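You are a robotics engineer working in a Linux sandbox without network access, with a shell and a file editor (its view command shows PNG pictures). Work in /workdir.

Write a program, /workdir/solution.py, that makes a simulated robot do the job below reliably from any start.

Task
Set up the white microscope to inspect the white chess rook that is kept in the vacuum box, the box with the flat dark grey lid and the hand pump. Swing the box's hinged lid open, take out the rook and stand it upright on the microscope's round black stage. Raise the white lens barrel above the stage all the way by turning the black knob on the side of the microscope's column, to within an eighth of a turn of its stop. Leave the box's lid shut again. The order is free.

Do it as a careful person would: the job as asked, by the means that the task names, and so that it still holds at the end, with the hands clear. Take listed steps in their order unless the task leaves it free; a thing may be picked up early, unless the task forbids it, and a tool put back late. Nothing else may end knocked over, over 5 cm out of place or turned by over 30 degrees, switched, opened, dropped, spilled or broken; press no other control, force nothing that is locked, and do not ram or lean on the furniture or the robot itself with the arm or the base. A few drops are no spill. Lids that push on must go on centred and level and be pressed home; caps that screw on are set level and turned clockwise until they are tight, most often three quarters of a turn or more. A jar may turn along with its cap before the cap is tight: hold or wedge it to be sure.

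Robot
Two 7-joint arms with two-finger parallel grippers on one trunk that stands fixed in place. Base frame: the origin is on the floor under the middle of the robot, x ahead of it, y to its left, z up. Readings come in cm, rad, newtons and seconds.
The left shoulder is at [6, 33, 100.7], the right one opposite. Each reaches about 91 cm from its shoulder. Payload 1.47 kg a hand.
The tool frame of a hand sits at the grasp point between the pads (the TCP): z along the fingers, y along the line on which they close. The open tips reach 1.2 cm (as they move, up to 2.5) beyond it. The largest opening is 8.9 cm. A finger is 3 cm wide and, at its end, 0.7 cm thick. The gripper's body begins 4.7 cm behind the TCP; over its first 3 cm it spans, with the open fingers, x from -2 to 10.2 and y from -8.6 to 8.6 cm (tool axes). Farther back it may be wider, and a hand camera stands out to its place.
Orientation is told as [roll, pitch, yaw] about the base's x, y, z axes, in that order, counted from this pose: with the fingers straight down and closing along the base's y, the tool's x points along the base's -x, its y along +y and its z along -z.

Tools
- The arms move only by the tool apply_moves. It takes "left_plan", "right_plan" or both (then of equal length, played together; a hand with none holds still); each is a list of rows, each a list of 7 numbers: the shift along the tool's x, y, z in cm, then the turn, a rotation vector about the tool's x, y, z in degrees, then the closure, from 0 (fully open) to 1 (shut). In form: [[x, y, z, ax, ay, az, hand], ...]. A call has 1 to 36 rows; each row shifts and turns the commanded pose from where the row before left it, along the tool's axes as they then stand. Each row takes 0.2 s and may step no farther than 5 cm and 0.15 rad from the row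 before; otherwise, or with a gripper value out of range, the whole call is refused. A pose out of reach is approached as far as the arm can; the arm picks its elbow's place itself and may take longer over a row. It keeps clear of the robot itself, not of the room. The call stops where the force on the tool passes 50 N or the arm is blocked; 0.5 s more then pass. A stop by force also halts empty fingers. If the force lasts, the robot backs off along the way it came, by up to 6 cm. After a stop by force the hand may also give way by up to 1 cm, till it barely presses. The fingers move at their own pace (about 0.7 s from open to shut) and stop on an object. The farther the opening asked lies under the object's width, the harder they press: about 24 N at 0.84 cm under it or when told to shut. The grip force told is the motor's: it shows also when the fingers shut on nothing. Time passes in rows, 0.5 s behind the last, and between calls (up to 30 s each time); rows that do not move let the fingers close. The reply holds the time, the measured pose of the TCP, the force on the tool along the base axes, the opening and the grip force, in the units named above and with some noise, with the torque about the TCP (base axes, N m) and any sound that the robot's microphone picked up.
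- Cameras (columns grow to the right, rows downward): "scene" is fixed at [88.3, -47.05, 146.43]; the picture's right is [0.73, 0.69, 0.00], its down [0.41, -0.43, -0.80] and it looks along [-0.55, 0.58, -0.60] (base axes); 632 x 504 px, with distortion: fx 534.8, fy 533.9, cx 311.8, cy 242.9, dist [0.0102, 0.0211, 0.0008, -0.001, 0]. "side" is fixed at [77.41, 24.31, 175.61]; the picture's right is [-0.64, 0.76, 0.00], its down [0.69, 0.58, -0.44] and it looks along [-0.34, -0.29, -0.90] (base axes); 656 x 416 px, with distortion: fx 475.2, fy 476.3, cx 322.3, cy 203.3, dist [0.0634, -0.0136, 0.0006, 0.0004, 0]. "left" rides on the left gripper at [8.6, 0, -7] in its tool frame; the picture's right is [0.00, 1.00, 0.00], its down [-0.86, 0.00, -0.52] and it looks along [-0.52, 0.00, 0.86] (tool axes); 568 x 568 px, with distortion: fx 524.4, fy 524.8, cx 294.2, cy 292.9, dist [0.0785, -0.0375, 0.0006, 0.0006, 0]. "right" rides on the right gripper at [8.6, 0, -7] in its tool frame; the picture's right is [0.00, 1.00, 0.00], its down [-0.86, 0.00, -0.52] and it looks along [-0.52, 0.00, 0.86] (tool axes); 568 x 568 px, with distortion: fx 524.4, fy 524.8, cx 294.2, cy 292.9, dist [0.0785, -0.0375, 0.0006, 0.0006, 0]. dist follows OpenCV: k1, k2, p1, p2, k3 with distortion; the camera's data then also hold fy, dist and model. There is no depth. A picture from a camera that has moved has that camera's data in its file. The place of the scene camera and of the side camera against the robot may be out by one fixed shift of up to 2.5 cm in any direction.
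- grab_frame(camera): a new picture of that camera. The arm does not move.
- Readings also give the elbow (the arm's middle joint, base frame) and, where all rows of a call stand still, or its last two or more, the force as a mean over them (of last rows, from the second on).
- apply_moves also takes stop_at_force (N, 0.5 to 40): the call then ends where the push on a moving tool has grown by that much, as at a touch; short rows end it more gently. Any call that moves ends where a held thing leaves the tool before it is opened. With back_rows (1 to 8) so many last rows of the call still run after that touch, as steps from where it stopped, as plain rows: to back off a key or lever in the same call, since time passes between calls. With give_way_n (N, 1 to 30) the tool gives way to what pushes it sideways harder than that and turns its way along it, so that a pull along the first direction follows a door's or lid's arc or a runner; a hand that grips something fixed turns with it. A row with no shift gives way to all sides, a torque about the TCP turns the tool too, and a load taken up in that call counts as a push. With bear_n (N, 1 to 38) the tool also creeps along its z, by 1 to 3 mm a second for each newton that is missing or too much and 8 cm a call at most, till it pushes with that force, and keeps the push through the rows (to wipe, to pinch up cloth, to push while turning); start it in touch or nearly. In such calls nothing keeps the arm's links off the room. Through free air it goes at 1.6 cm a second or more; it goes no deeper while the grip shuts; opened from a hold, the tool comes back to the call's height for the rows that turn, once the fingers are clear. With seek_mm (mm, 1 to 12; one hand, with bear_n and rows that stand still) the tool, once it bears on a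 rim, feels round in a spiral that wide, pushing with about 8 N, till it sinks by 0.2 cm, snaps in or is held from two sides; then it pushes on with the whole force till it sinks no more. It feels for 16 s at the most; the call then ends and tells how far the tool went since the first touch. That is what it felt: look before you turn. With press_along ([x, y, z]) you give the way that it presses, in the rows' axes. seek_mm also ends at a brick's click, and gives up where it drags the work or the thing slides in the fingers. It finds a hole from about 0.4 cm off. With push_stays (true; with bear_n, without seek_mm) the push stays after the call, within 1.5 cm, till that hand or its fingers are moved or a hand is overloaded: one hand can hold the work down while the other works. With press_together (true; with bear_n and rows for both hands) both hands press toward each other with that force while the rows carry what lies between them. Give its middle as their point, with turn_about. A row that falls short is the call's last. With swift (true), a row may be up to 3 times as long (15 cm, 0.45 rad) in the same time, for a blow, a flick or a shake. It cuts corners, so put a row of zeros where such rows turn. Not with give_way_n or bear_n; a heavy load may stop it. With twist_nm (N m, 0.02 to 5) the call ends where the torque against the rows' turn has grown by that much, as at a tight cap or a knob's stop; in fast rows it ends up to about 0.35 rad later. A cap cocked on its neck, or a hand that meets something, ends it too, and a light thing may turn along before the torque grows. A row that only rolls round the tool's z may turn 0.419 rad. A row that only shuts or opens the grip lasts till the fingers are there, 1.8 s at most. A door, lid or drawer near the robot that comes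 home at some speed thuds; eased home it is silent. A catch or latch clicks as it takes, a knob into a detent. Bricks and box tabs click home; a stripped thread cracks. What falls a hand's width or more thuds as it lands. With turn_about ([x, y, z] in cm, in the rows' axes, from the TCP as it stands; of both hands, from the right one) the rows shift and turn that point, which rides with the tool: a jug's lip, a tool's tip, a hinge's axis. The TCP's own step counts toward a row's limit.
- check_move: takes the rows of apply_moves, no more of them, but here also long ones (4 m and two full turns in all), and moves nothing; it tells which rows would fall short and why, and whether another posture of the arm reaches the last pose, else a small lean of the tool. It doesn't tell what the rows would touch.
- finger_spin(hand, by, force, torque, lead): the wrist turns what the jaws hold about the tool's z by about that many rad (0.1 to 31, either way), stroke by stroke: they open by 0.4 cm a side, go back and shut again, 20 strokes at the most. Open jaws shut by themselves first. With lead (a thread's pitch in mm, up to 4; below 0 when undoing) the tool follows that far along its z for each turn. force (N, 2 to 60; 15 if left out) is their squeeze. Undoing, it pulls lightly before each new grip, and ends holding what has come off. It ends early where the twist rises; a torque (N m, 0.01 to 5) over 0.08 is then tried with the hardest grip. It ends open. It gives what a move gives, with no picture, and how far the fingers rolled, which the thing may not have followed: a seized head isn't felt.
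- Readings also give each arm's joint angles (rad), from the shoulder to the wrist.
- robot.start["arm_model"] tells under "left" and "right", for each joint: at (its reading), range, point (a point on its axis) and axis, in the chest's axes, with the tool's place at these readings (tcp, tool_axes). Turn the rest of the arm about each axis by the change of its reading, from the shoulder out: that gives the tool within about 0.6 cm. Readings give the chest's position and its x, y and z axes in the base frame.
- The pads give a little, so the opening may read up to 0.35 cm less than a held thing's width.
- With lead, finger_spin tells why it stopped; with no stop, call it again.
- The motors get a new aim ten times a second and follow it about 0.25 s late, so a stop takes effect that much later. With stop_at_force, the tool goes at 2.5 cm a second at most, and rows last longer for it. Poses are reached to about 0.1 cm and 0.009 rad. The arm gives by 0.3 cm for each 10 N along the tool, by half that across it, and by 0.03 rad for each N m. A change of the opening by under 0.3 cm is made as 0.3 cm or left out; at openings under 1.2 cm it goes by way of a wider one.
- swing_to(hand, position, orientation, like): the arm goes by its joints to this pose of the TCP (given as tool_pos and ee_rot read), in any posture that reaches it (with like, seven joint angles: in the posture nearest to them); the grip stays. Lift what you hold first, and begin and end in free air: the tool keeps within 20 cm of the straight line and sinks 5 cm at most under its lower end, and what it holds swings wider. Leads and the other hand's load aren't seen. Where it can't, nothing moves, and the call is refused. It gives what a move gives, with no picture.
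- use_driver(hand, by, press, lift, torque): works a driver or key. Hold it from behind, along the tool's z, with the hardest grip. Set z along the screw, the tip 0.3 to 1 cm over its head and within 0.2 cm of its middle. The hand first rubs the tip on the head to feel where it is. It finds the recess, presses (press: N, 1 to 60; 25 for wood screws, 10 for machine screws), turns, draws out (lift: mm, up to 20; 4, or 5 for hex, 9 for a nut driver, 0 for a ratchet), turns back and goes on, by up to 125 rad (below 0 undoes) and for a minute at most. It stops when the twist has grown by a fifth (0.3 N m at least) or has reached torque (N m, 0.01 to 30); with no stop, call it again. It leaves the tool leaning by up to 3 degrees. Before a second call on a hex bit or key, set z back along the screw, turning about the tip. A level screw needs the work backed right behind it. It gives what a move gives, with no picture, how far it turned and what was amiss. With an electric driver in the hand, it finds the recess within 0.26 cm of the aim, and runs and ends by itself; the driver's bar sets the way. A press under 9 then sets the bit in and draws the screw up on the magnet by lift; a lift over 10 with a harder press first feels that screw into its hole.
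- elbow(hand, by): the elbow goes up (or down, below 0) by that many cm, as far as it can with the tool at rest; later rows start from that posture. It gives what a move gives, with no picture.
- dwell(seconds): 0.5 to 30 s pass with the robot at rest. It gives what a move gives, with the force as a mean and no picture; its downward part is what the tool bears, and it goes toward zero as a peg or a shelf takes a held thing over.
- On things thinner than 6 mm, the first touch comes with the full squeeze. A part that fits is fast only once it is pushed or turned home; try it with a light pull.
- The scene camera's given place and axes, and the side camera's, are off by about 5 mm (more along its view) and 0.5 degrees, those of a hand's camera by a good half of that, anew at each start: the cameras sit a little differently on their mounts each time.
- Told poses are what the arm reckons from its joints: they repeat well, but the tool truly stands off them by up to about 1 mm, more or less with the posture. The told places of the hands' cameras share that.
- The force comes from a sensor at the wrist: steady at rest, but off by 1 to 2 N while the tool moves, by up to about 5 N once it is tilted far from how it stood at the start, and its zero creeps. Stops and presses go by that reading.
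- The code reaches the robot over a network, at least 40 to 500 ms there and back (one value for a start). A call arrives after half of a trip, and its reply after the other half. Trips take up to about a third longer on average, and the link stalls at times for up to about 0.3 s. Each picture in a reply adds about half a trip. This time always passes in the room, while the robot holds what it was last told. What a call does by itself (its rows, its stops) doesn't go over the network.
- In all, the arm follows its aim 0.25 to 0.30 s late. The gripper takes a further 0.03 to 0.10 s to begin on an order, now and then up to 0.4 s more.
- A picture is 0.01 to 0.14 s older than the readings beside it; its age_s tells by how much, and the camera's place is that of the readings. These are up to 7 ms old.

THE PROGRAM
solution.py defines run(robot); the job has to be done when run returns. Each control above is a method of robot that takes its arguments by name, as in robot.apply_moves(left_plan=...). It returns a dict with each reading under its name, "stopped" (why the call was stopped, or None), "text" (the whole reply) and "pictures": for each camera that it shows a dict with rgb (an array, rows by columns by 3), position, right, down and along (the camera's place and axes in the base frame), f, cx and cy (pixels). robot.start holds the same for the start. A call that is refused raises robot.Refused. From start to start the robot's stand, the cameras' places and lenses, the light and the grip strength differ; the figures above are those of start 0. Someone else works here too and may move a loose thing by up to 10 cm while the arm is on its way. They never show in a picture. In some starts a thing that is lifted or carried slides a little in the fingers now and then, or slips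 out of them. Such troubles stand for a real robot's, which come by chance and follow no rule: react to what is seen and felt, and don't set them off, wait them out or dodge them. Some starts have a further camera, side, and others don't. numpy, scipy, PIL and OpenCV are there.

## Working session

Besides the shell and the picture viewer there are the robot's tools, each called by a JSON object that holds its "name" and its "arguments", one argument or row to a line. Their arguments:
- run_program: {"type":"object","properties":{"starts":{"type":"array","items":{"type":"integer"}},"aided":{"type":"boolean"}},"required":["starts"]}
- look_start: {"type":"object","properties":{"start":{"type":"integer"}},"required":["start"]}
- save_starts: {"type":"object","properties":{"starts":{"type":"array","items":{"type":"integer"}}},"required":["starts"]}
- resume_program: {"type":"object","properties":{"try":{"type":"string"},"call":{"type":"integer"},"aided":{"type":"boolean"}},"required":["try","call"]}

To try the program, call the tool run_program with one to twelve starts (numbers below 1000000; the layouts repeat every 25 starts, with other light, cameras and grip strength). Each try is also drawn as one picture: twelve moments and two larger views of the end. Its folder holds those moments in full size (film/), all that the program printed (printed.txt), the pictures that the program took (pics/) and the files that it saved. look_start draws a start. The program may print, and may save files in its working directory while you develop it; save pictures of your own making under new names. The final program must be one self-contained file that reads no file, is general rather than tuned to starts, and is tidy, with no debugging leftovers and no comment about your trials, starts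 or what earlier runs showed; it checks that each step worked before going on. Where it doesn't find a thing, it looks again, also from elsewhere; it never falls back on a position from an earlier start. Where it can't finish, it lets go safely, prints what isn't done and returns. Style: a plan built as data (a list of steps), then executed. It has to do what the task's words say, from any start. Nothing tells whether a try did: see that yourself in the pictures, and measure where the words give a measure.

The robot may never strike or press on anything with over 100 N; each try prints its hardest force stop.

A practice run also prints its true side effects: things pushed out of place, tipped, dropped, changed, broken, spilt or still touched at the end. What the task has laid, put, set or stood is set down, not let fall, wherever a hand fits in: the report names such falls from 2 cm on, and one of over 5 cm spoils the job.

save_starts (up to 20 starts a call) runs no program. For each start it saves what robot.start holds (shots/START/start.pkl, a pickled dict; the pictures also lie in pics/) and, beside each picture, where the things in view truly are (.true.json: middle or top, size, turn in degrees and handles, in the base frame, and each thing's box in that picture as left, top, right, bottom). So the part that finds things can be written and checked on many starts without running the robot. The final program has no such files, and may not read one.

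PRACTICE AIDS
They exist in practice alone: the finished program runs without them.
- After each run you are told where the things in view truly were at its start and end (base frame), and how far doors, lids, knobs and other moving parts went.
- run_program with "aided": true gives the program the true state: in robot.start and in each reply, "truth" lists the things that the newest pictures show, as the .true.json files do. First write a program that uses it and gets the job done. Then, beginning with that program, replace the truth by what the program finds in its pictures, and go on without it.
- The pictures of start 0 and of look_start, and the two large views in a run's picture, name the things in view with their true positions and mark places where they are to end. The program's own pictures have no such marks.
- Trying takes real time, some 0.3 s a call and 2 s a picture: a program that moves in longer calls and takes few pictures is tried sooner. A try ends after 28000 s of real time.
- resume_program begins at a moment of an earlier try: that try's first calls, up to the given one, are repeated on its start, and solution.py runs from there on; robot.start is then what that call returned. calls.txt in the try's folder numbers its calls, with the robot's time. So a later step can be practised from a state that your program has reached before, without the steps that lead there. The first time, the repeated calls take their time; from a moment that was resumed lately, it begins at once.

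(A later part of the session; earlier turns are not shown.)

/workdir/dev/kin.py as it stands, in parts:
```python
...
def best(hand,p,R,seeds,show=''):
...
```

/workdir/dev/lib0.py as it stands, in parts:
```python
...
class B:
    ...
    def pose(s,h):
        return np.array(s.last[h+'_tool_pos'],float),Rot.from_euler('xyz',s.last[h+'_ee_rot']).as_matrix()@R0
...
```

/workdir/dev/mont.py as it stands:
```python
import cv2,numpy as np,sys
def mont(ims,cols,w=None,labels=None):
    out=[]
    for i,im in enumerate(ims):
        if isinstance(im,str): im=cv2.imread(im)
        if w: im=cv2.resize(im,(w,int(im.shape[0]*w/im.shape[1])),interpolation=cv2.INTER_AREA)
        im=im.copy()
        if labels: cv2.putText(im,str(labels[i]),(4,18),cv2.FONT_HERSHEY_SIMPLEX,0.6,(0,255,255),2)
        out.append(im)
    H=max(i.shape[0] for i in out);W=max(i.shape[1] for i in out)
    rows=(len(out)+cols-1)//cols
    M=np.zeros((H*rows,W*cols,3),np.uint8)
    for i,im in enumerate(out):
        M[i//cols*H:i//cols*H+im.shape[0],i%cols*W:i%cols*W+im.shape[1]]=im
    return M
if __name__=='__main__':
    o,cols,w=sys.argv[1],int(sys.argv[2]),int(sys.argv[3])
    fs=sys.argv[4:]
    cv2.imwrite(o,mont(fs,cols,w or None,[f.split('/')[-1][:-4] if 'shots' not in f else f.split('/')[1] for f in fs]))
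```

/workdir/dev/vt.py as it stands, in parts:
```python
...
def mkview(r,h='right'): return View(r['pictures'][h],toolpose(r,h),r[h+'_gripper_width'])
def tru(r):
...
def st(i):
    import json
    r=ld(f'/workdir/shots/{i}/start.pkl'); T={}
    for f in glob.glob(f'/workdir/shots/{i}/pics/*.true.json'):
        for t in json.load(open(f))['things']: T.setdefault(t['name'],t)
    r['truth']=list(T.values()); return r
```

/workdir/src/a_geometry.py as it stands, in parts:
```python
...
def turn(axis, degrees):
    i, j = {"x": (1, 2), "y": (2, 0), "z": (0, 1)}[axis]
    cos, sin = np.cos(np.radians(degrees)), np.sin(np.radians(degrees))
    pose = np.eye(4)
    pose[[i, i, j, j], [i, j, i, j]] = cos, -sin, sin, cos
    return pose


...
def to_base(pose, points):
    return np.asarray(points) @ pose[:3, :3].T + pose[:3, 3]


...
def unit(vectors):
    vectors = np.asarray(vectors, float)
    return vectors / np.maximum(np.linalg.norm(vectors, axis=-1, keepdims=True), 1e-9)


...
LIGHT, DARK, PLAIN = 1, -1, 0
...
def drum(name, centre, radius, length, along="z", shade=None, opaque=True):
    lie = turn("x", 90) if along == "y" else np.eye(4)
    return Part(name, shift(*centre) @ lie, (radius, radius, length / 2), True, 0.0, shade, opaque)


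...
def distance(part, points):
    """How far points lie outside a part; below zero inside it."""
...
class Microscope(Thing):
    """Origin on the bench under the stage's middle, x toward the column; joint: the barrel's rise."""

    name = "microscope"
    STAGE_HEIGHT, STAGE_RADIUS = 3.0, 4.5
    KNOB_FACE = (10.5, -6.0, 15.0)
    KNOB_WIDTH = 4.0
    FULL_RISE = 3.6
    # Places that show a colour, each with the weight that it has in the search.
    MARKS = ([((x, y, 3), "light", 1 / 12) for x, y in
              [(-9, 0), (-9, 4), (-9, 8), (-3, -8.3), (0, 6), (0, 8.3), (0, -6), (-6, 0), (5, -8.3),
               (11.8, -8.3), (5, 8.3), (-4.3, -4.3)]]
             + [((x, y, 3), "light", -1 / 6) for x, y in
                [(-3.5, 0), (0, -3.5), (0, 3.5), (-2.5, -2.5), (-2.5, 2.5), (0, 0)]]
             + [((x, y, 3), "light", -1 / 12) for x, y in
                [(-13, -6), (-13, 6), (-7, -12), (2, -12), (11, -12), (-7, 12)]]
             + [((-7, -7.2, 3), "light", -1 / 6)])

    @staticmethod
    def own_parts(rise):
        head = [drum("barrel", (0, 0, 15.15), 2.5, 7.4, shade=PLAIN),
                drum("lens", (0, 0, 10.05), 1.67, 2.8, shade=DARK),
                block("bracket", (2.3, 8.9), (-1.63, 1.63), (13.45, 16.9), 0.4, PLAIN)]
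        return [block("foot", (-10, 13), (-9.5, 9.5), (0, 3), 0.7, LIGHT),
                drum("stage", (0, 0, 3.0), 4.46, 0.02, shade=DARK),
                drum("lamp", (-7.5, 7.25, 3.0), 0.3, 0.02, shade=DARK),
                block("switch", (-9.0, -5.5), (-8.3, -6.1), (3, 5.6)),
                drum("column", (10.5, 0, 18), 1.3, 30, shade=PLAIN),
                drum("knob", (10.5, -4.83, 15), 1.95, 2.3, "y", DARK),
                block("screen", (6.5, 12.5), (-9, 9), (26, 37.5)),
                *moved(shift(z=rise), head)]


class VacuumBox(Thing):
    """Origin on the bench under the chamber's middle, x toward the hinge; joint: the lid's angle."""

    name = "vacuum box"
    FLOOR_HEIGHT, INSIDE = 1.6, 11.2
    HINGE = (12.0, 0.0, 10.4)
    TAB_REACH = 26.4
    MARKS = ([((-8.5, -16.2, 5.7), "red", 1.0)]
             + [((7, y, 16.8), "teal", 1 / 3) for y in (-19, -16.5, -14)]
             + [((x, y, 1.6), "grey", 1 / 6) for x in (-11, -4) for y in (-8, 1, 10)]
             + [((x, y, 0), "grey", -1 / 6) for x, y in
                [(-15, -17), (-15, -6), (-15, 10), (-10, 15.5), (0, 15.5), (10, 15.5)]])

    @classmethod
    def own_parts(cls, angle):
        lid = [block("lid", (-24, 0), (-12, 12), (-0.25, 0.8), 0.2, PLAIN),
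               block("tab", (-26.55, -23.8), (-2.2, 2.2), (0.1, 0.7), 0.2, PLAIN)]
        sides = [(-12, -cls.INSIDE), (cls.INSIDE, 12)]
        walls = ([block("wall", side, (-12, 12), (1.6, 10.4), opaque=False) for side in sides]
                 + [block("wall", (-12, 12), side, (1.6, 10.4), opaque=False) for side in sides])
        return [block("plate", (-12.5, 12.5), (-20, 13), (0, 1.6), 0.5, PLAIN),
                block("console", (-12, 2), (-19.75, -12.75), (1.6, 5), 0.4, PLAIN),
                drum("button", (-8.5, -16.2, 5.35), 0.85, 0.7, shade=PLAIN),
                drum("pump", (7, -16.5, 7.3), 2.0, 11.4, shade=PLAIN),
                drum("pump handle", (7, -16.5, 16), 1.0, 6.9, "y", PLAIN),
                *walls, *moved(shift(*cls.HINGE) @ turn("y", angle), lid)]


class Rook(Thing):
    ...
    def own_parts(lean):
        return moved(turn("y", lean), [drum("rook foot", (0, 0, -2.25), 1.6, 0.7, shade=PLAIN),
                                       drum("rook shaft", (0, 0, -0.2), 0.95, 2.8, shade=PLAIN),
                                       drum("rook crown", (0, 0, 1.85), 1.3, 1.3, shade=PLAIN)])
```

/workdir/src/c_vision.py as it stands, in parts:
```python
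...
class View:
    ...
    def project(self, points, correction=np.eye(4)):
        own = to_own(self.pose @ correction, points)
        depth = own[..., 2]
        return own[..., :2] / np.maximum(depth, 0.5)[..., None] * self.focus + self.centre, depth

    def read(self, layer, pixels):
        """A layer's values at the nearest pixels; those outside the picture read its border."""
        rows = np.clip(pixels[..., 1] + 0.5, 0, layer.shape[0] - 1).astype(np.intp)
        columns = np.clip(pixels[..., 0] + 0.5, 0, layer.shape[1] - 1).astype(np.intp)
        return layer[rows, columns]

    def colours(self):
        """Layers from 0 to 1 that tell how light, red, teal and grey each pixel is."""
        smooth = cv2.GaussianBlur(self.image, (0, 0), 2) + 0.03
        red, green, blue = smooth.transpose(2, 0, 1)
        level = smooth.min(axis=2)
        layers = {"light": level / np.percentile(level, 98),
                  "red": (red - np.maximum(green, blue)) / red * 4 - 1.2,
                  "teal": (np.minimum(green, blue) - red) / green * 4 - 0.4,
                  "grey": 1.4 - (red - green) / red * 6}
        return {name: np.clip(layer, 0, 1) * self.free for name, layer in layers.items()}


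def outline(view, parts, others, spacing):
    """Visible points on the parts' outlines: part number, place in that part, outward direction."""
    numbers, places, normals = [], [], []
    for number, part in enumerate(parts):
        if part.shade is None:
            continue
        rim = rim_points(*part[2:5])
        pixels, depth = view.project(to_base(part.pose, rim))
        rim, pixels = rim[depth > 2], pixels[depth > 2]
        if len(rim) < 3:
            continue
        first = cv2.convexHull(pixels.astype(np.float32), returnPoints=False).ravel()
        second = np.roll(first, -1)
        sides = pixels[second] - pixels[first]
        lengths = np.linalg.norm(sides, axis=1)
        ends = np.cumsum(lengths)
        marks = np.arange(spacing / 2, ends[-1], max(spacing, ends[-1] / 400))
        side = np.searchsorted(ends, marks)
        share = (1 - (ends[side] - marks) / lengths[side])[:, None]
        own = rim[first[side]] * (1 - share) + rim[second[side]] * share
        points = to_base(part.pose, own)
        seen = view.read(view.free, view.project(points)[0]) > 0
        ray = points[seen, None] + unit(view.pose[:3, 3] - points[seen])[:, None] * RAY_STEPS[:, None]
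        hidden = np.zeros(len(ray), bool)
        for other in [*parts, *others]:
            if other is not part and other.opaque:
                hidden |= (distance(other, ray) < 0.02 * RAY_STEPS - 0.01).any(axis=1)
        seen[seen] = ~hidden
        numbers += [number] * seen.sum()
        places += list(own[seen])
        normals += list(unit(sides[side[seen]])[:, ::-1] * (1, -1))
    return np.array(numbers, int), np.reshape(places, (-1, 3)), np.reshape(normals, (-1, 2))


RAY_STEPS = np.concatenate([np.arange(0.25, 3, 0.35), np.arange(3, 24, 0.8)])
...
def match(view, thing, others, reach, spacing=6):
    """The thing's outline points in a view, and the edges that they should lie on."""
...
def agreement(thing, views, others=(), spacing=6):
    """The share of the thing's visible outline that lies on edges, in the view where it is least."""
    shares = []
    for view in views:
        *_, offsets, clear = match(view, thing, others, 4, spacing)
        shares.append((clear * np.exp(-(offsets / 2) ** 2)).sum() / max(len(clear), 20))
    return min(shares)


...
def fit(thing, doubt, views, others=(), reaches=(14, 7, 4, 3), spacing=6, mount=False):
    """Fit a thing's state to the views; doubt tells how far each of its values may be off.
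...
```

View /workdir/view/a.png

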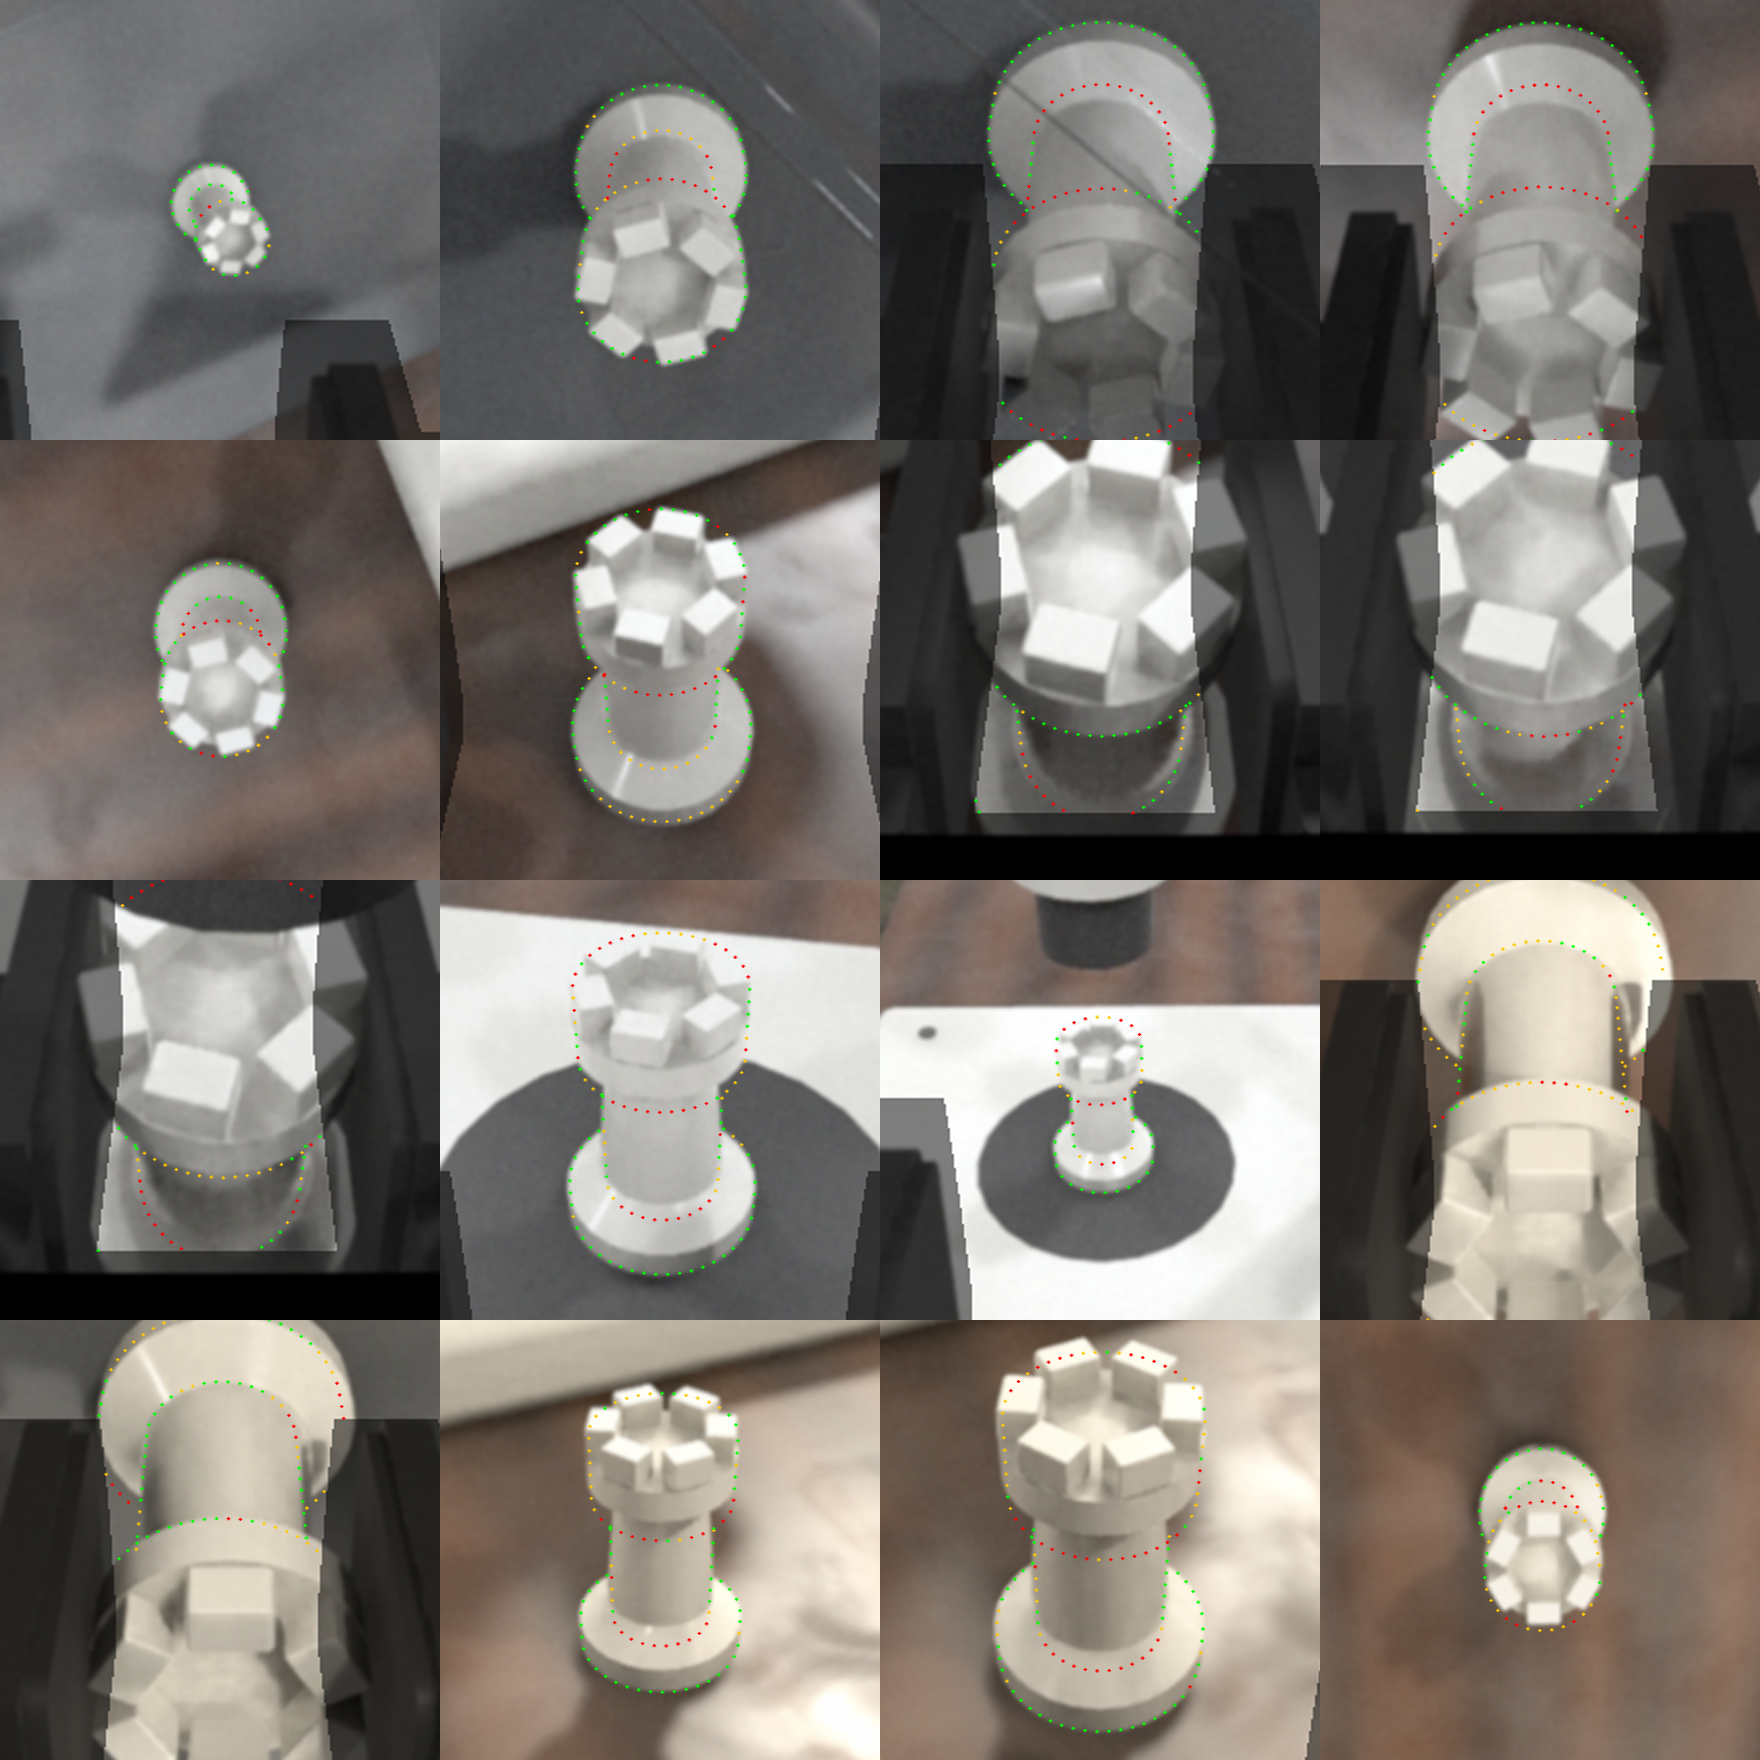

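```bash
cd /workdir; python - <<'E'
s=open('src/a_geometry.py').read()
s=s.replace('''drum("rook foot", (0, 0, -2.25), 1.6, 0.7, shade=PLAIN),
                                       drum("rook shaft", (0, 0, -0.2), 0.95, 2.8, shade=PLAIN),
                                       drum("rook crown", (0, 0, 1.85), 1.3, 1.3, shade=PLAIN)])''','''drum("rook", (0, 0, -2.3), 1.7, 0.55, shade=EVEN),
                                       drum("rook", (0, 0, -0.3), 1.03, 3.4, shade=EVEN),
                                       drum("rook", (0, 0, 1.95), 1.38, 1.2, shade=EVEN)])''').replace('shade=EVEN','shade=PLAIN')
open('src/a_geometry.py','w').write(s)
s=open('src/c_vision.py').read()
s=s.replace('''        ray = points[seen, None] + unit(view.pose[:3, 3] - points[seen])[:, None] * RAY_STEPS[:, None]
        hidden = np.zeros(len(ray), bool)
        for other in [*parts, *others]:
            if other is not part and other.opaque:
                hidden |= (distance(other, ray) < 0.02 * RAY_STEPS - 0.01).any(axis=1)
''','''        rays = unit(view.pose[:3, 3] - points[seen])[:, None] * RAY_STEPS[:, None]
        hidden = np.zeros(len(rays), bool)
        for other in [*parts, *others]:
            if other is not part and other.opaque:
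                for way in (1, -1) if other.name == part.name else (1,):
                    hidden |= (distance(other, points[seen, None] + way * rays) < 0.02 * RAY_STEPS - 0.01).any(axis=1)
''').replace('''direction."""
    numbers, places, normals = [], [], []''','''direction.

    Parts of the same name blend into one another, so only their common outline counts.
    """
    numbers, places, normals = [], [], []''')
s+='''

def likely_states(kind, view, heights, count=4):
    """The places on a level bench where the view's colours fit the thing's marks best."""
    layers = view.colours()
    grid = np.stack(np.meshgrid(np.arange(0.0, 120), np.arange(-80.0, 80), [0.0], indexing="ij"), axis=-1)[:, :, 0]
    found = []
    for height in heights:
        maps = {(z, colour): view.read(layers[colour], view.project(grid + (0, 0, height + z))[0])
                for (_, _, z), colour, _ in kind.MARKS}
        for heading in range(-180, 180, 5):
            offsets = np.rint(to_base(turn("z", heading), [place for place, _, _ in kind.MARKS])).astype(int)
            score = sum(weight * np.roll(maps[z, colour], (-dx, -dy), axis=(0, 1))
                        for (dx, dy, _), ((_, _, z), colour, weight) in zip(offsets, kind.MARKS))
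            score = cv2.GaussianBlur(score, (0, 0), 0.7)
            found.append((score.max(), *grid.reshape(-1, 3)[score.argmax(), :2], height, heading))
    return [state[1:] for state in sorted(found, reverse=True)[:count]]
'''
open('src/c_vision.py','w').write(s)
E
cat > /tmp/t6.py <<'E'
exec(open('/workdir/dev/vt.py').read())
import time
print(st(0)['arm_model']['right']['range'])
for i in range(0,40):
    r=st(i); T=tru(r); line=f'{i:2d} '
    for k,kind,h in (('mic',Microscope,'left'),('box',VacuumBox,'right')):
        v=mkview(r,h); t0=time.time(); S=likely_states(kind,v,np.arange(62,87,3.),3); t1=time.time()
        res=[]
        for s in S:
            t,_=fit(kind([*s,0]),[3,3,3,8,0],[v],reaches=(20,12,7,4,3),spacing=10); res.append((agreement(t,[v]),t.state-T[k].state))
        a,e=max(res,key=lambda x:x[0])
        line+=f'| {np.array(S[0])-T[k].state[:4]} -> {e[:4]} {np.array([x[0] for x in res])} '
    print(line, '%.1f %.1f'%(t1-t0,time.time()-t1))
E
time python /tmp/t6.py
```

```text
[[-3.05433, 3.05433], [-2.02458, 2.05949], [-3.05433, 3.05433], [-0.05236, 3.15905], [-3.05433, 3.05433], [-1.65806, 3.10669], [-3.05433, 3.05433]]
 0 | [  1.5  15.   -3.  -95. ] -> [-0.1  -0.09  0.2  -0.23] [0.24 0.25 0.93] | [ 45.   24.5  -9.  -85. ] -> [ 0.    0.23 -0.07 -0.13] [0.34 0.39 0.89]  0.3 0.4
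 1 | [ 1.5  1.  -3.   5. ] -> [ 0.17  0.19  0.21 -0.04] [0.93 0.93 0.93] | [ 55.   27.5 -12.  -45. ] -> [ 50.39  25.97  -8.11 -46.3 ] [0.27 0.26 0.29]  0.3 0.4
 2 | [-43.5 -41.   -3.   80. ] -> [-0.23 -0.31  0.42  0.07] [0.   0.92 0.  ] | [-1.   0.5  0.   0. ] -> [ 0.49 -0.09 -0.3  -0.54] [0.83 0.83 0.36]  0.3 0.3
 3 | [  8.5  22.   -3.  170. ] -> [ 12.08  24.42  -5.43 171.37] [0.26 0.27 0.16] | [ 55.   33.5 -12.  -25. ] -> [ 50.77  34.19  -8.3  -16.23] [0.33 0.31 0.36]  0.3 0.3
 4 | [ 1.5  1.  -3.  -5. ] -> [ 0.37  0.03  0.54 -0.33] [0.93 0.93 0.93] | [-1.   0.5  0.   0. ] -> [-0.25  0.59  0.11  0.27] [0.89 0.89 0.88]  0.3 0.3
 5 | [ 2.5  0.  -3.  -5. ] -> [ 0.62 -0.71 -0.11  0.06] [0.89 0.89 0.89] | [ 2.  -0.5 -3.   0. ] -> [ 0.65  0.11 -0.15 -0.04] [0.89 0.89 0.89]  0.3 0.3
 6 | [ -0.5  17.   -6.  165. ] -> [ -1.36  18.82 -10.52 180.62] [0.12 0.13 0.2 ] | [ 2.  -0.5 -3.   0. ] -> [ 0.15 -0.44 -0.53 -0.39] [0.86 0.33 0.86]  0.3 0.3
 7 | [ 1.5  1.  -3.   5. ] -> [-0.22 -0.27  0.05  0.04] [0.93 0.93 0.2 ] | [ 1.   0.5 -3.   5. ] -> [ 0.24 -0.    0.08 -0.37] [0.85 0.84 0.85]  0.3 0.3
 8 | [ 23.5  30.  -12.  175. ] -> [ 18.94  27.83  -9.82 178.21] [0.09 0.15 0.24] | [ -3.  -19.5  -9.   75. ] -> [ -2.81 -18.16  -9.62  71.5 ] [0.17 0.18 0.18]  0.3 0.4
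 9 | [ 1.5  1.  -3.   5. ] -> [-0.25  0.35  0.44  0.06] [0.94 0.94 0.94] | [0.  0.5 0.  0. ] -> [ 0.56 -0.13 -0.12 -0.1 ] [0.87 0.87 0.32]  0.3 0.3
10 | [ 2.5  1.  -6.   0. ] -> [-0.33 -0.07  0.46 -0.13] [0.94 0.94 0.94] | [ 52.   25.5 -12.  -45. ] -> [ 40.62  37.51 -11.33  -0.15] [0.32 0.38 0.37]  0.3 0.3
11 | [ 14.5  27.   -9.  170. ] -> [ 13.86  27.87 -10.39 171.62] [0.32 0.14 0.3 ] | [ 51.   29.5  -9.  -35. ] -> [ 48.39  33.75  -7.45 -16.17] [0.37 0.31 0.38]  0.3 0.3
12 | [ 11.5  26.   -3.  165. ] -> [ 12.65  27.44  -2.16 162.31] [0.38 0.33 0.25] | [-1.   0.5  0.   0. ] -> [ 0.59 -0.17 -0.37  0.13] [0.89 0.89 0.89]  0.3 0.3
13 | [ 28.5  19.  -12.  110. ] -> [ 25.23  16.33  -8.31 118.43] [0.36 0.4  0.46] | [ 1.  -0.5 -3.   0. ] -> [ 0.26 -0.37 -0.89 -0.04] [0.87 0.86 0.86]  0.3 0.3
14 | [ 1.5  0.  -3.  -5. ] -> [-0.17 -0.4  -0.38 -0.01] [0.92 0.92 0.92] | [ 0.   1.5 -3.   5. ] -> [-0.15  0.21 -0.63 -0.33] [0.81 0.32 0.79]  0.3 0.3
15 | [ 3.5  1.  -6.  -5. ] -> [ 0.59 -0.31 -0.48 -0.08] [0.92 0.24 0.92] | [ 3.  -0.5 -6.   5. ] -> [ 0.19 -0.51 -0.82  0.03] [0.75 0.83 0.76]  0.3 0.3
16 | [ 16.5  34.  -12.  165. ] -> [ 13.22  31.59  -8.56 169.24] [0.24 0.25 0.26] | [ 42.   20.5   0.  -60. ] -> [ 40.53  31.47  -1.45 -24.66] [0.32 0.37 0.35]  0.3 0.3
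17 | [ 3.5  1.  -6.  -5. ] -> [ 0.13 -0.13 -0.03  0.13] [0.94 0.32 0.94] | [-2.   0.5  0.   0. ] -> [-0.32 -0.28 -0.72 -0.2 ] [0.84 0.84 0.84]  0.3 0.3
18 | [  3.5  12.    6.  165. ] -> [  2.32  11.14   4.97 181.96] [0.41 0.   0.41] | [-1.   0.5  0.   0. ] -> [ 0.25  0.15 -0.29 -0.27] [0.87 0.3  0.87]  0.3 0.3
19 | [ 2.5  1.  -3.  -5. ] -> [ 0.73  0.27 -0.14 -0.22] [0.92 0.92 0.  ] | [ 3.  -0.5 -3.   0. ] -> [ 0.19  0.15  0.29 -0.03] [0.9 0.9 0.9]  0.3 0.3
20 | [ 2.5  1.  -6.  -5. ] -> [ 0.17 -0.22 -0.32  0.03] [0.91 0.92 0.91] | [ 1.  -0.5 -3.   0. ] -> [ 0.02  0.17 -0.33  0.06] [0.85 0.86 0.85]  0.3 0.3
21 | [ 26.5 -47.   -3.   -5. ] -> [ 0.1   0.36 -0.16 -0.04] [0.19 0.15 0.92] | [ 54.   27.5 -12.  -45. ] -> [ 43.86  32.38  -4.71 -20.8 ] [0.29 0.34 0.22]  0.3 0.3
22 | [ 18.5  27.  -12.  170. ] -> [ 0.07 -0.03  0.3   0.28] [0.25 0.93 0.26] | [-1.   0.5  0.   0. ] -> [ 0.22 -0.09 -0.12  0.48] [0.86 0.86 0.39]  0.3 0.3
23 | [ 1.5  1.  -3.  -5. ] -> [-0.14 -0.07  0.48  0.16] [0.94 0.94 0.25] | [ 45.   27.5  -9.  -75. ] -> [ 45.44  25.6  -10.67 -92.93] [0.34 0.32 0.44]  0.3 0.3
24 | [-43.5 -44.   -3.  -10. ] -> [ -0.09  -0.48   0.35 -22.74] [0.   0.   0.42] | [ 52.   25.5  -9.  -50. ] -> [ 42.1   26.84  -8.33 -93.72] [0.28 0.33 0.3 ]  0.3 0.3
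25 | [-52.5 -46.    0.   60. ] -> [  9.51  22.88   0.29 169.73] [0.   0.   0.29] | [-1.   0.5  0.   0. ] -> [-0.   -0.17 -0.19 -0.15] [0.89 0.88 0.89]  0.3 0.3
26 | [ 2.5  0.  -6.  -5. ] -> [ 0.61 -0.51 -0.34  0.12] [0.87 0.87 0.87] | [ 1.  -0.5 -3.   0. ] -> [-0.06  0.15 -0.53 -0.11] [0.81 0.81 0.81]  0.3 0.3
27 | [ 1.5  1.  -6.   5. ] -> [-0.01 -0.3  -0.06 -0.1 ] [0.93 0.93 0.93] | [ 48.   27.5 -12.  -80. ] -> [ 50.84  26.2  -14.67 -88.71] [0.3  0.3  0.25]  0.3 0.3
28 | [ 1.5  1.  -3.  -5. ] -> [ 0.5   0.03 -0.37  0.01] [0.93 0.29 0.93] | [ 44.   25.5  -9.  -80. ] -> [ 47.69  25.37 -12.15 -84.14] [0.31 0.32 0.31]  0.3 0.3
29 | [  0.5  19.   -9.  165. ] -> [  2.54  20.15 -14.02 157.57] [0.16 0.19 0.14] | [ 49.   29.5 -12.  -85. ] -> [ 45.64  26.27  -9.93 -93.66] [0.38 0.46 0.3 ]  0.3 0.3
30 | [ 2.5  1.  -6.  -5. ] -> [ 0.21 -0.02  0.19  0.05] [0.96 0.96 0.96] | [ 54.   26.5 -12.  -45. ] -> [ 51.58  33.88 -11.55 -24.78] [0.31 0.36 0.37]  0.3 0.3
31 | [ 2.5  2.  -6.   5. ] -> [-0.13 -0.02  0.48  0.2 ] [0.93 0.93 0.93] | [ 44.   24.5  -9.  -85. ] -> [ 0.34  0.26 -0.67 -0.24] [0.3  0.82 0.82]  0.3 0.3
32 | [  2.5  17.    6.  170. ] -> [  6.75  20.96   1.21 168.44] [0.25 0.27 0.22] | [ 0.  -0.5  0.   0. ] -> [-0.11 -0.15  0.43  0.12] [0.87 0.28 0.87]  0.3 0.3
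33 | [ 1.5  2.  -6.   5. ] -> [-0.04 -0.04 -0.1  -0.18] [0.95 0.95 0.95] | [ 47.   32.5  -9.  -20. ] -> [-0.06 -0.53 -0.79  0.05] [0.37 0.85 0.33]  0.3 0.3
34 | [ 2.5  1.  -6.   5. ] -> [ 0.07 -0.01  0.15 -0.19] [0.94 0.94 0.94] | [ 2.   0.5 -6.   5. ] -> [-0.34 -0.35 -0.97 -0.55] [0.76 0.31 0.28]  0.3 0.3
35 | [  2.5  11.    9.  165. ] -> [  0.49  10.18   9.22 182.16] [0.35 0.37 0.34] | [ 54.   26.5 -12.  -45. ] -> [ 53.29  24.73 -11.45 -50.67] [0.34 0.34 0.33]  0.3 0.3
36 | [ 13.5  31.   -9.  170. ] -> [ 14.79  32.85 -12.02 168.49] [0.14 0.25 0.25] | [ 44.   24.5  -9.  -85. ] -> [ 44.49  24.29 -10.11 -90.83] [0.37 0.36 0.45]  0.3 0.3
37 | [ 15.5  29.  -12.  170. ] -> [ 14.72  28.47 -11.77 172.81] [0.36 0.35 0.35] | [-1.   0.5  0.   0. ] -> [ 0.53 -0.4  -0.98  0.01] [0.84 0.85 0.84]  0.3 0.3
38 | [ 20.5 -49.    3.   -5. ] -> [ 17.82 -46.04   8.89  -0.18] [0.46 0.47 0.29] | [ 47.   28.5  -6.  -35. ] -> [ 43.74  32.6   -4.79 -19.06] [0.36 0.38 0.39]  0.3 0.3
39 | [ 2.5  1.  -6.  -5. ] -> [-0.1  -0.29  0.01  0.23] [0.92 0.92 0.93] | [-1.   0.5  0.   0. ] -> [ 0.23  0.26 -0.04 -0.26] [0.79 0.79 0.23]  0.3 0.4
real	0m53.093s
user	0m52.936s
sys	0m0.542s
```

```bash
cd /workdir; python - <<'E'
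s=open('src/c_vision.py').read()
s=s.replace('''"""Layers from 0 to 1 that tell how light, red, teal and grey each pixel is."""''','''"""Layers from -1 to 1 that tell whether each pixel is light, red, teal or grey; 0 where unseen."""''')
s=s.replace('return {name: np.clip(layer, 0, 1) * self.free for','return {name: (2 * np.clip(layer, 0, 1) - 1) * self.free for')
s=s.replace('''    return [state[1:] for state in sorted(found, reverse=True)[:count]]
''','''    states = []
    for _, *state in sorted(found, reverse=True):
        if all(np.abs(np.subtract(state, other) / (4, 4, 7, 20)).max() > 1 for other in states):
            states.append(state)
    return states[:count]
''').replace('count=4):','count=8):')
open('src/c_vision.py','w').write(s)
s=open('src/a_geometry.py').read()
s=s.replace('''[((-8.5, -16.2, 5.7), "red", 1.0)]
''','''[((-8.5, -16.2, 5.7), "red", 1.0)]
             + [((x, y, 5.7), "red", -1 / 4) for x, y in [(-11.5, -16), (-5.5, -16), (-8.5, -19), (-8.5, -13)]]
''')
open('src/a_geometry.py','w').write(s)
E
cat > /tmp/t6.py <<'E'
exec(open('/workdir/dev/vt.py').read())
import time
for i in range(0,40):
    r=st(i); T=tru(r); line=f'{i:2d} '
    for k,kind,h in (('mic',Microscope,'left'),('box',VacuumBox,'right')):
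        v=mkview(r,h); S=likely_states(kind,v,np.arange(62,87,3.),8)
        for n,s in enumerate(S):
            t,_=fit(kind([*s,0]),[3,3,3,8,0],[v],reaches=(20,12,7,4,3),spacing=10); a=agreement(t,[v])
            if a>.65: break
        line+=f'| {n} {a:.2f} {np.abs(t.state-T[k].state).max():.1f} '
    print(line,end='\n' if i%3==2 else '   ||  ')
E
time python /tmp/t6.py
```

```text
 0 | 0 0.93 0.2 | 0 0.89 0.2    ||   1 | 0 0.93 0.2 | 6 0.85 0.4    ||   2 | 0 0.92 0.4 | 0 0.83 0.5 
 3 | 0 0.93 0.4 | 6 0.88 0.9    ||   4 | 0 0.93 0.5 | 0 0.89 0.6    ||   5 | 0 0.89 0.7 | 0 0.89 0.6 
 6 | 0 0.93 0.3 | 0 0.86 0.5    ||   7 | 0 0.93 0.3 | 0 0.84 0.3    ||   8 | 0 0.85 0.3 | 2 0.85 0.5 
 9 | 0 0.94 0.4 | 0 0.87 0.6    ||  10 | 0 0.94 0.5 | 0 0.81 1.5    ||  11 | 0 0.94 0.4 | 4 0.83 0.6 
12 | 0 0.93 0.3 | 0 0.89 0.6    ||  13 | 0 0.94 0.3 | 0 0.87 0.9    ||  14 | 0 0.92 0.4 | 6 0.79 0.8 
15 | 0 0.92 0.6 | 0 0.75 1.2    ||  16 | 0 0.94 0.6 | 0 0.86 0.3    ||  17 | 0 0.94 0.1 | 0 0.84 0.7 
18 | 7 0.32 101.7 | 3 0.87 0.3    ||  19 | 0 0.92 0.7 | 0 0.90 0.3    ||  20 | 0 0.91 0.3 | 0 0.86 0.3 
21 | 0 0.92 0.4 | 7 0.47 91.2    ||  22 | 0 0.93 0.3 | 0 0.86 0.5    ||  23 | 0 0.94 0.5 | 7 0.43 9.8 
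24 | 1 0.89 0.7 | 2 0.86 0.4    ||  25 | 0 0.93 0.9 | 0 0.89 0.2    ||  26 | 0 0.87 0.6 | 0 0.81 0.5 
27 | 0 0.93 0.3 | 6 0.66 90.0    ||  28 | 0 0.93 0.5 | 0 0.84 0.3    ||  29 | 0 0.94 0.3 | 0 0.67 90.2 
30 | 0 0.96 0.2 | 0 0.86 0.3    ||  31 | 0 0.93 0.5 | 1 0.82 0.7    ||  32 | 0 0.91 0.2 | 0 0.87 0.4 
33 | 0 0.95 0.2 | 5 0.86 0.8    ||  34 | 0 0.94 0.2 | 4 0.76 1.0    ||  35 | 0 0.88 0.6 | 0 0.83 0.9 
36 | 0 0.90 0.4 | 1 0.87 0.4    ||  37 | 0 0.96 0.5 | 0 0.84 1.0    ||  38 | 0 0.93 0.5 | 7 0.37 45.6 
39 | 0 0.93 0.3 | 0 0.79 0.3    ||  
real	0m57.306s
user	0m57.131s
sys	0m0.594s
```

```bash
cd /workdir; cat > /tmp/t7.py <<'E'
exec(open('/workdir/dev/vt.py').read())
ims=[]
for i,h in ((21,'right'),(23,'right'),(27,'right'),(38,'right'),(18,'left')):
    r=st(i); v=mkview(r,h); L=v.colours()
    ims.append((v.image[...,::-1]*255).astype(np.uint8))
    if h=='right':
        ims.append((np.dstack([L['teal'],0*L['teal']-1,L['red']])*127+128).astype(np.uint8)); ims.append((np.dstack([L['grey']]*3)*127+128).astype(np.uint8))
    else: ims.append((np.dstack([L['light']]*3)*127+128).astype(np.uint8))
cv2.imwrite('/workdir/view/a.png',mont(ims,6,320))
E
python /tmp/t7.py
```

```text
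(no output)
```

View /workdir/view/a.png

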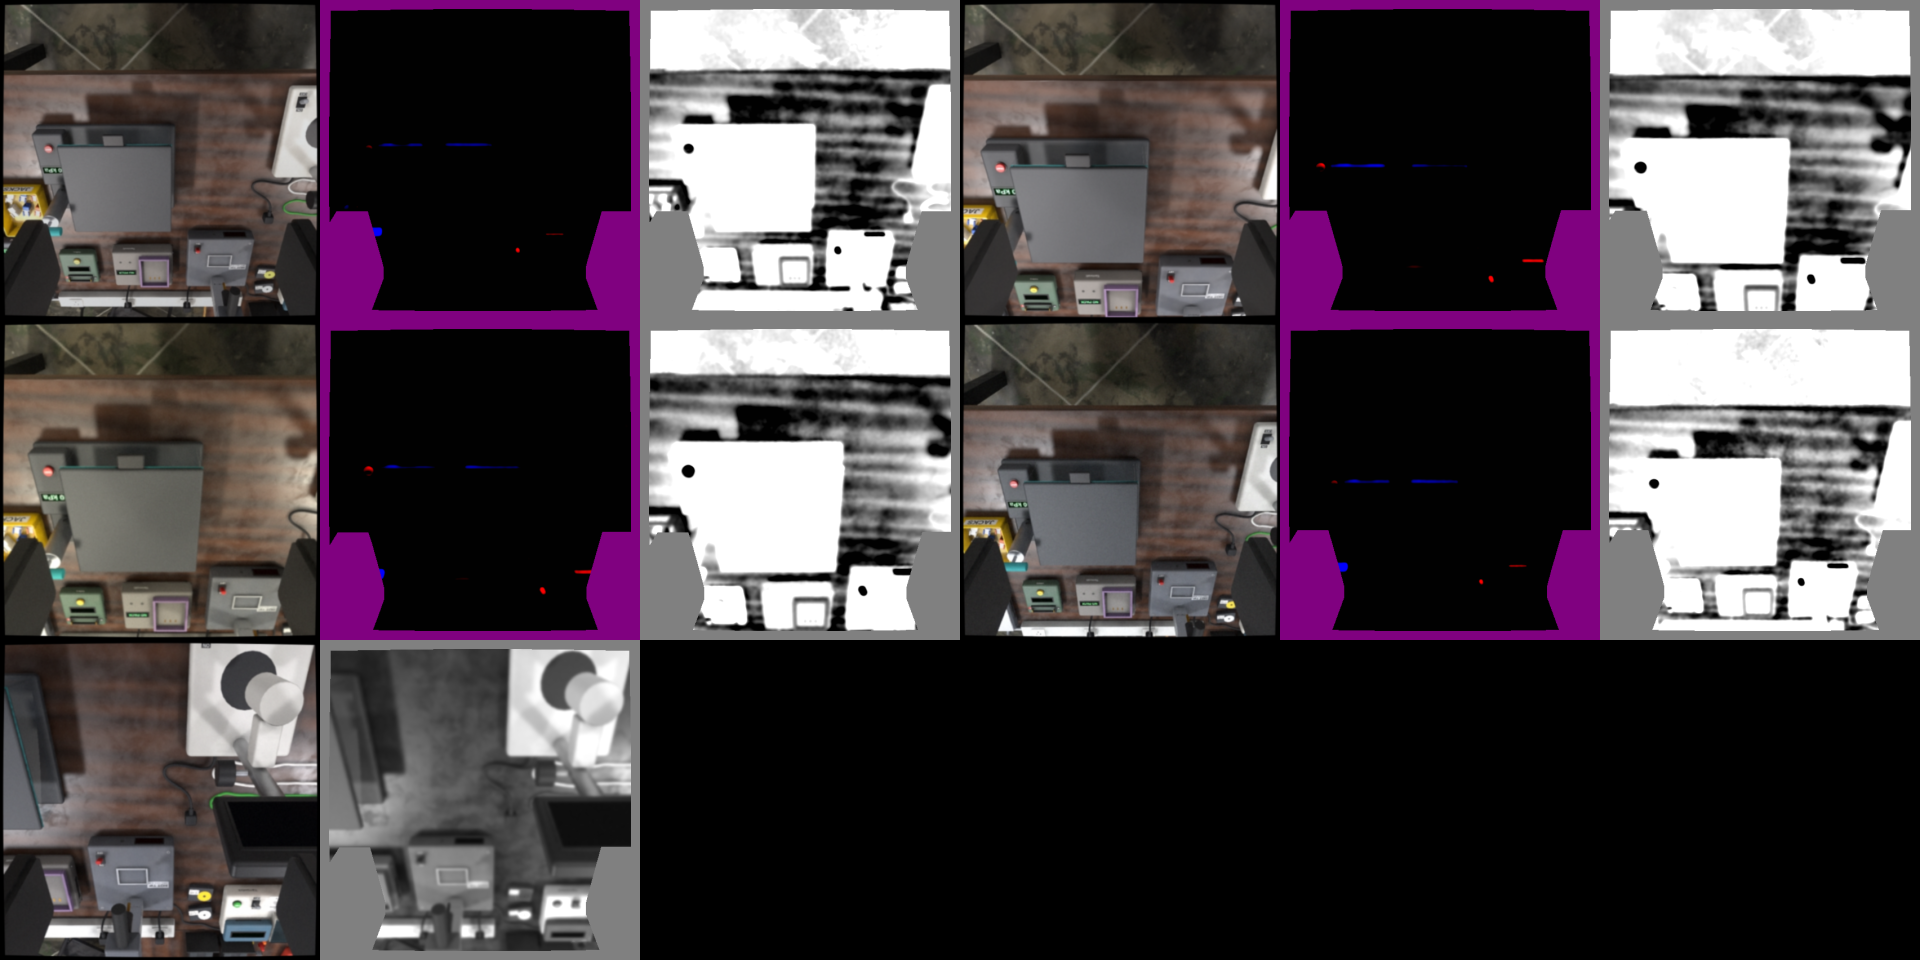

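```bash
cd /workdir; python - <<'E'
s=open('src/c_vision.py').read()
a=s.index('    def colours(self)'); b=s.index('def outline(')
s=s[:a]+'''    def colour(self, name):
        """A layer from -1 to 1 that tells whether each pixel is "light" or "grey"; 0 where unseen."""
        smooth = cv2.GaussianBlur(self.image, (0, 0), 2) + 0.03
        if name == "light":
            layer = smooth.min(axis=2) / np.percentile(smooth.min(axis=2), 98)
        else:
            layer = cv2.erode(1.3 - 7 * (1 - smooth[..., 1] / smooth[..., 0]), np.ones((7, 7)))
        return (2 * np.clip(layer, 0, 1) - 1) * self.free


'''+s[b:]
a=s.index('    layers = view.colours()'); b=s.index('            score = cv2.Gauss')
s=s[:a]+'''    layer, marks = view.colour(kind.COLOUR), np.array(kind.MARKS, float)
    grid = np.stack(np.meshgrid(np.arange(0.0, 120), np.arange(-80.0, 80), 0.0, indexing="ij"), axis=-1)[:, :, 0]
    found = []
    for height in heights:
        maps = {z: view.read(layer, view.project(grid + (0, 0, height + z))[0]) for z in set(marks[:, 2])}
        for heading in range(-180, 180, 5):
            offsets = np.rint(to_base(turn("z", heading), marks[:, :3])).astype(int)
            score = sum(weight * np.roll(maps[z], (-dx, -dy), axis=(0, 1))
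                        for (dx, dy, _), (_, _, z, weight) in zip(offsets, marks))
'''+s[b:]
s=s.replace('''        *_, offsets, clear = match(view, thing, others, 4, spacing)
        shares.append((clear * np.exp(-(offsets / 2) ** 2)).sum() / max(len(clear), 20))''','''        numbers, *_, offsets, clear = match(view, thing, others, 4, spacing)
        weights = 1 / np.sqrt(np.bincount(numbers)[numbers])
        shares.append((weights * clear * np.exp(-(offsets / 2.5) ** 2)).sum() / max(weights.sum(), 6))''')
open('src/c_vision.py','w').write(s)
s=open('src/a_geometry.py').read()
a=s.index('    # Places that show'); b=s.index('    @staticmethod\n    def own_parts(rise)')
s=s[:a]+'''    # Marks are places (x, y, z, weight) that show the colour or, with a weight below zero, do not.
    COLOUR = "light"
    MARKS = ([(x, y, 3, 1) for x, y in [(-9, 0), (-9, 4), (-9, 8), (-3, -8.3), (0, 6), (0, 8.3), (0, -6), (-6, 0),
                                        (5, -8.3), (11.8, -8.3), (5, 8.3), (-4.3, -4.3)]]
             + [(x, y, 3, -2) for x, y in [(-3.5, 0), (0, -3.5), (0, 3.5), (-2.5, -2.5), (-2.5, 2.5), (-7, -7.2)]]
             + [(x, y, 3, -1) for x, y in [(-13, -6), (-13, 6), (-7, -12), (2, -12), (11, -12), (-7, 12)]])

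'''+s[b:]
a=s.index('    MARKS = ([((-8.5'); b=s.index('    @classmethod\n    def own_parts(cls, angle)')
s=s[:a]+'''    COLOUR = "grey"
    MARKS = ([(-8.5, -16.2, 5.7, -5)]
             + [(x, y, 5.7, 1) for x, y in [(-11, -16), (-5.5, -16), (-6, -18.5), (-8.5, -13)]]
             + [(x, y, 1.6, 1) for x in (-11, -1, 10) for y in (-8, 1, 11)]
             + [(x, y, 0, -1) for x, y in [(-14, -17), (-14, -8), (-14, 1), (-14, 11), (-10, 15), (0, 15), (10, 15),
                                           (-10, -22), (-4, -22)]])

'''+s[b:]
open('src/a_geometry.py','w').write(s)
E
time python /tmp/t6.py
```

```text
 0 | 0 0.93 0.2 | 0 0.90 0.2    ||   1 | 0 0.93 0.2 | 0 0.88 0.4    ||   2 | 0 0.92 0.4 | 0 0.87 0.5 
 3 | 0 0.94 0.4 | 0 0.90 0.9    ||   4 | 0 0.93 0.5 | 0 0.91 0.6    ||   5 | 0 0.90 0.7 | 0 0.91 0.7 
 6 | 0 0.93 0.3 | 0 0.89 0.5    ||   7 | 0 0.93 0.3 | 0 0.88 0.3    ||   8 | 0 0.86 0.3 | 0 0.87 0.5 
 9 | 0 0.94 0.4 | 0 0.90 0.6    ||  10 | 0 0.94 0.5 | 0 0.84 1.5    ||  11 | 0 0.94 0.4 | 0 0.86 0.6 
12 | 0 0.93 0.3 | 0 0.92 0.6    ||  13 | 0 0.95 0.3 | 0 0.89 0.9    ||  14 | 0 0.92 0.4 | 0 0.85 0.6 
15 | 0 0.93 0.6 | 0 0.85 0.8    ||  16 | 0 0.95 0.6 | 0 0.86 0.3    ||  17 | 0 0.93 0.1 | 0 0.86 0.7 
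18 | 7 0.37 71.4 | 0 0.90 0.3    ||  19 | 0 0.92 0.7 | 0 0.91 0.3    ||  20 | 0 0.92 0.3 | 0 0.88 0.3 
21 | 0 0.92 0.4 | 0 0.88 0.8    ||  22 | 0 0.93 0.3 | 0 0.89 0.5    ||  23 | 0 0.94 0.5 | 0 0.88 0.7 
24 | 0 0.88 0.7 | 0 0.89 0.4    ||  25 | 0 0.94 0.9 | 1 0.91 0.2    ||  26 | 0 0.89 0.6 | 0 0.85 0.5 
27 | 0 0.93 0.3 | 0 0.88 0.2    ||  28 | 0 0.94 0.5 | 0 0.86 0.3    ||  29 | 0 0.94 0.3 | 0 0.88 0.9 
30 | 0 0.96 0.2 | 7 0.36 52.9    ||  31 | 0 0.94 0.5 | 0 0.85 0.7    ||  32 | 0 0.93 0.2 | 0 0.89 0.4 
33 | 0 0.94 0.2 | 0 0.88 0.8    ||  34 | 0 0.93 0.2 | 0 0.82 1.0    ||  35 | 0 0.86 0.6 | 0 0.86 0.8 
36 | 0 0.90 0.4 | 0 0.90 0.4    ||  37 | 0 0.96 0.5 | 0 0.87 1.0    ||  38 | 0 0.93 0.5 | 0 0.87 0.5 
39 | 0 0.92 0.3 | 0 0.85 0.3    ||  
real	0m54.721s
user	0m54.384s
sys	0m0.489s
```

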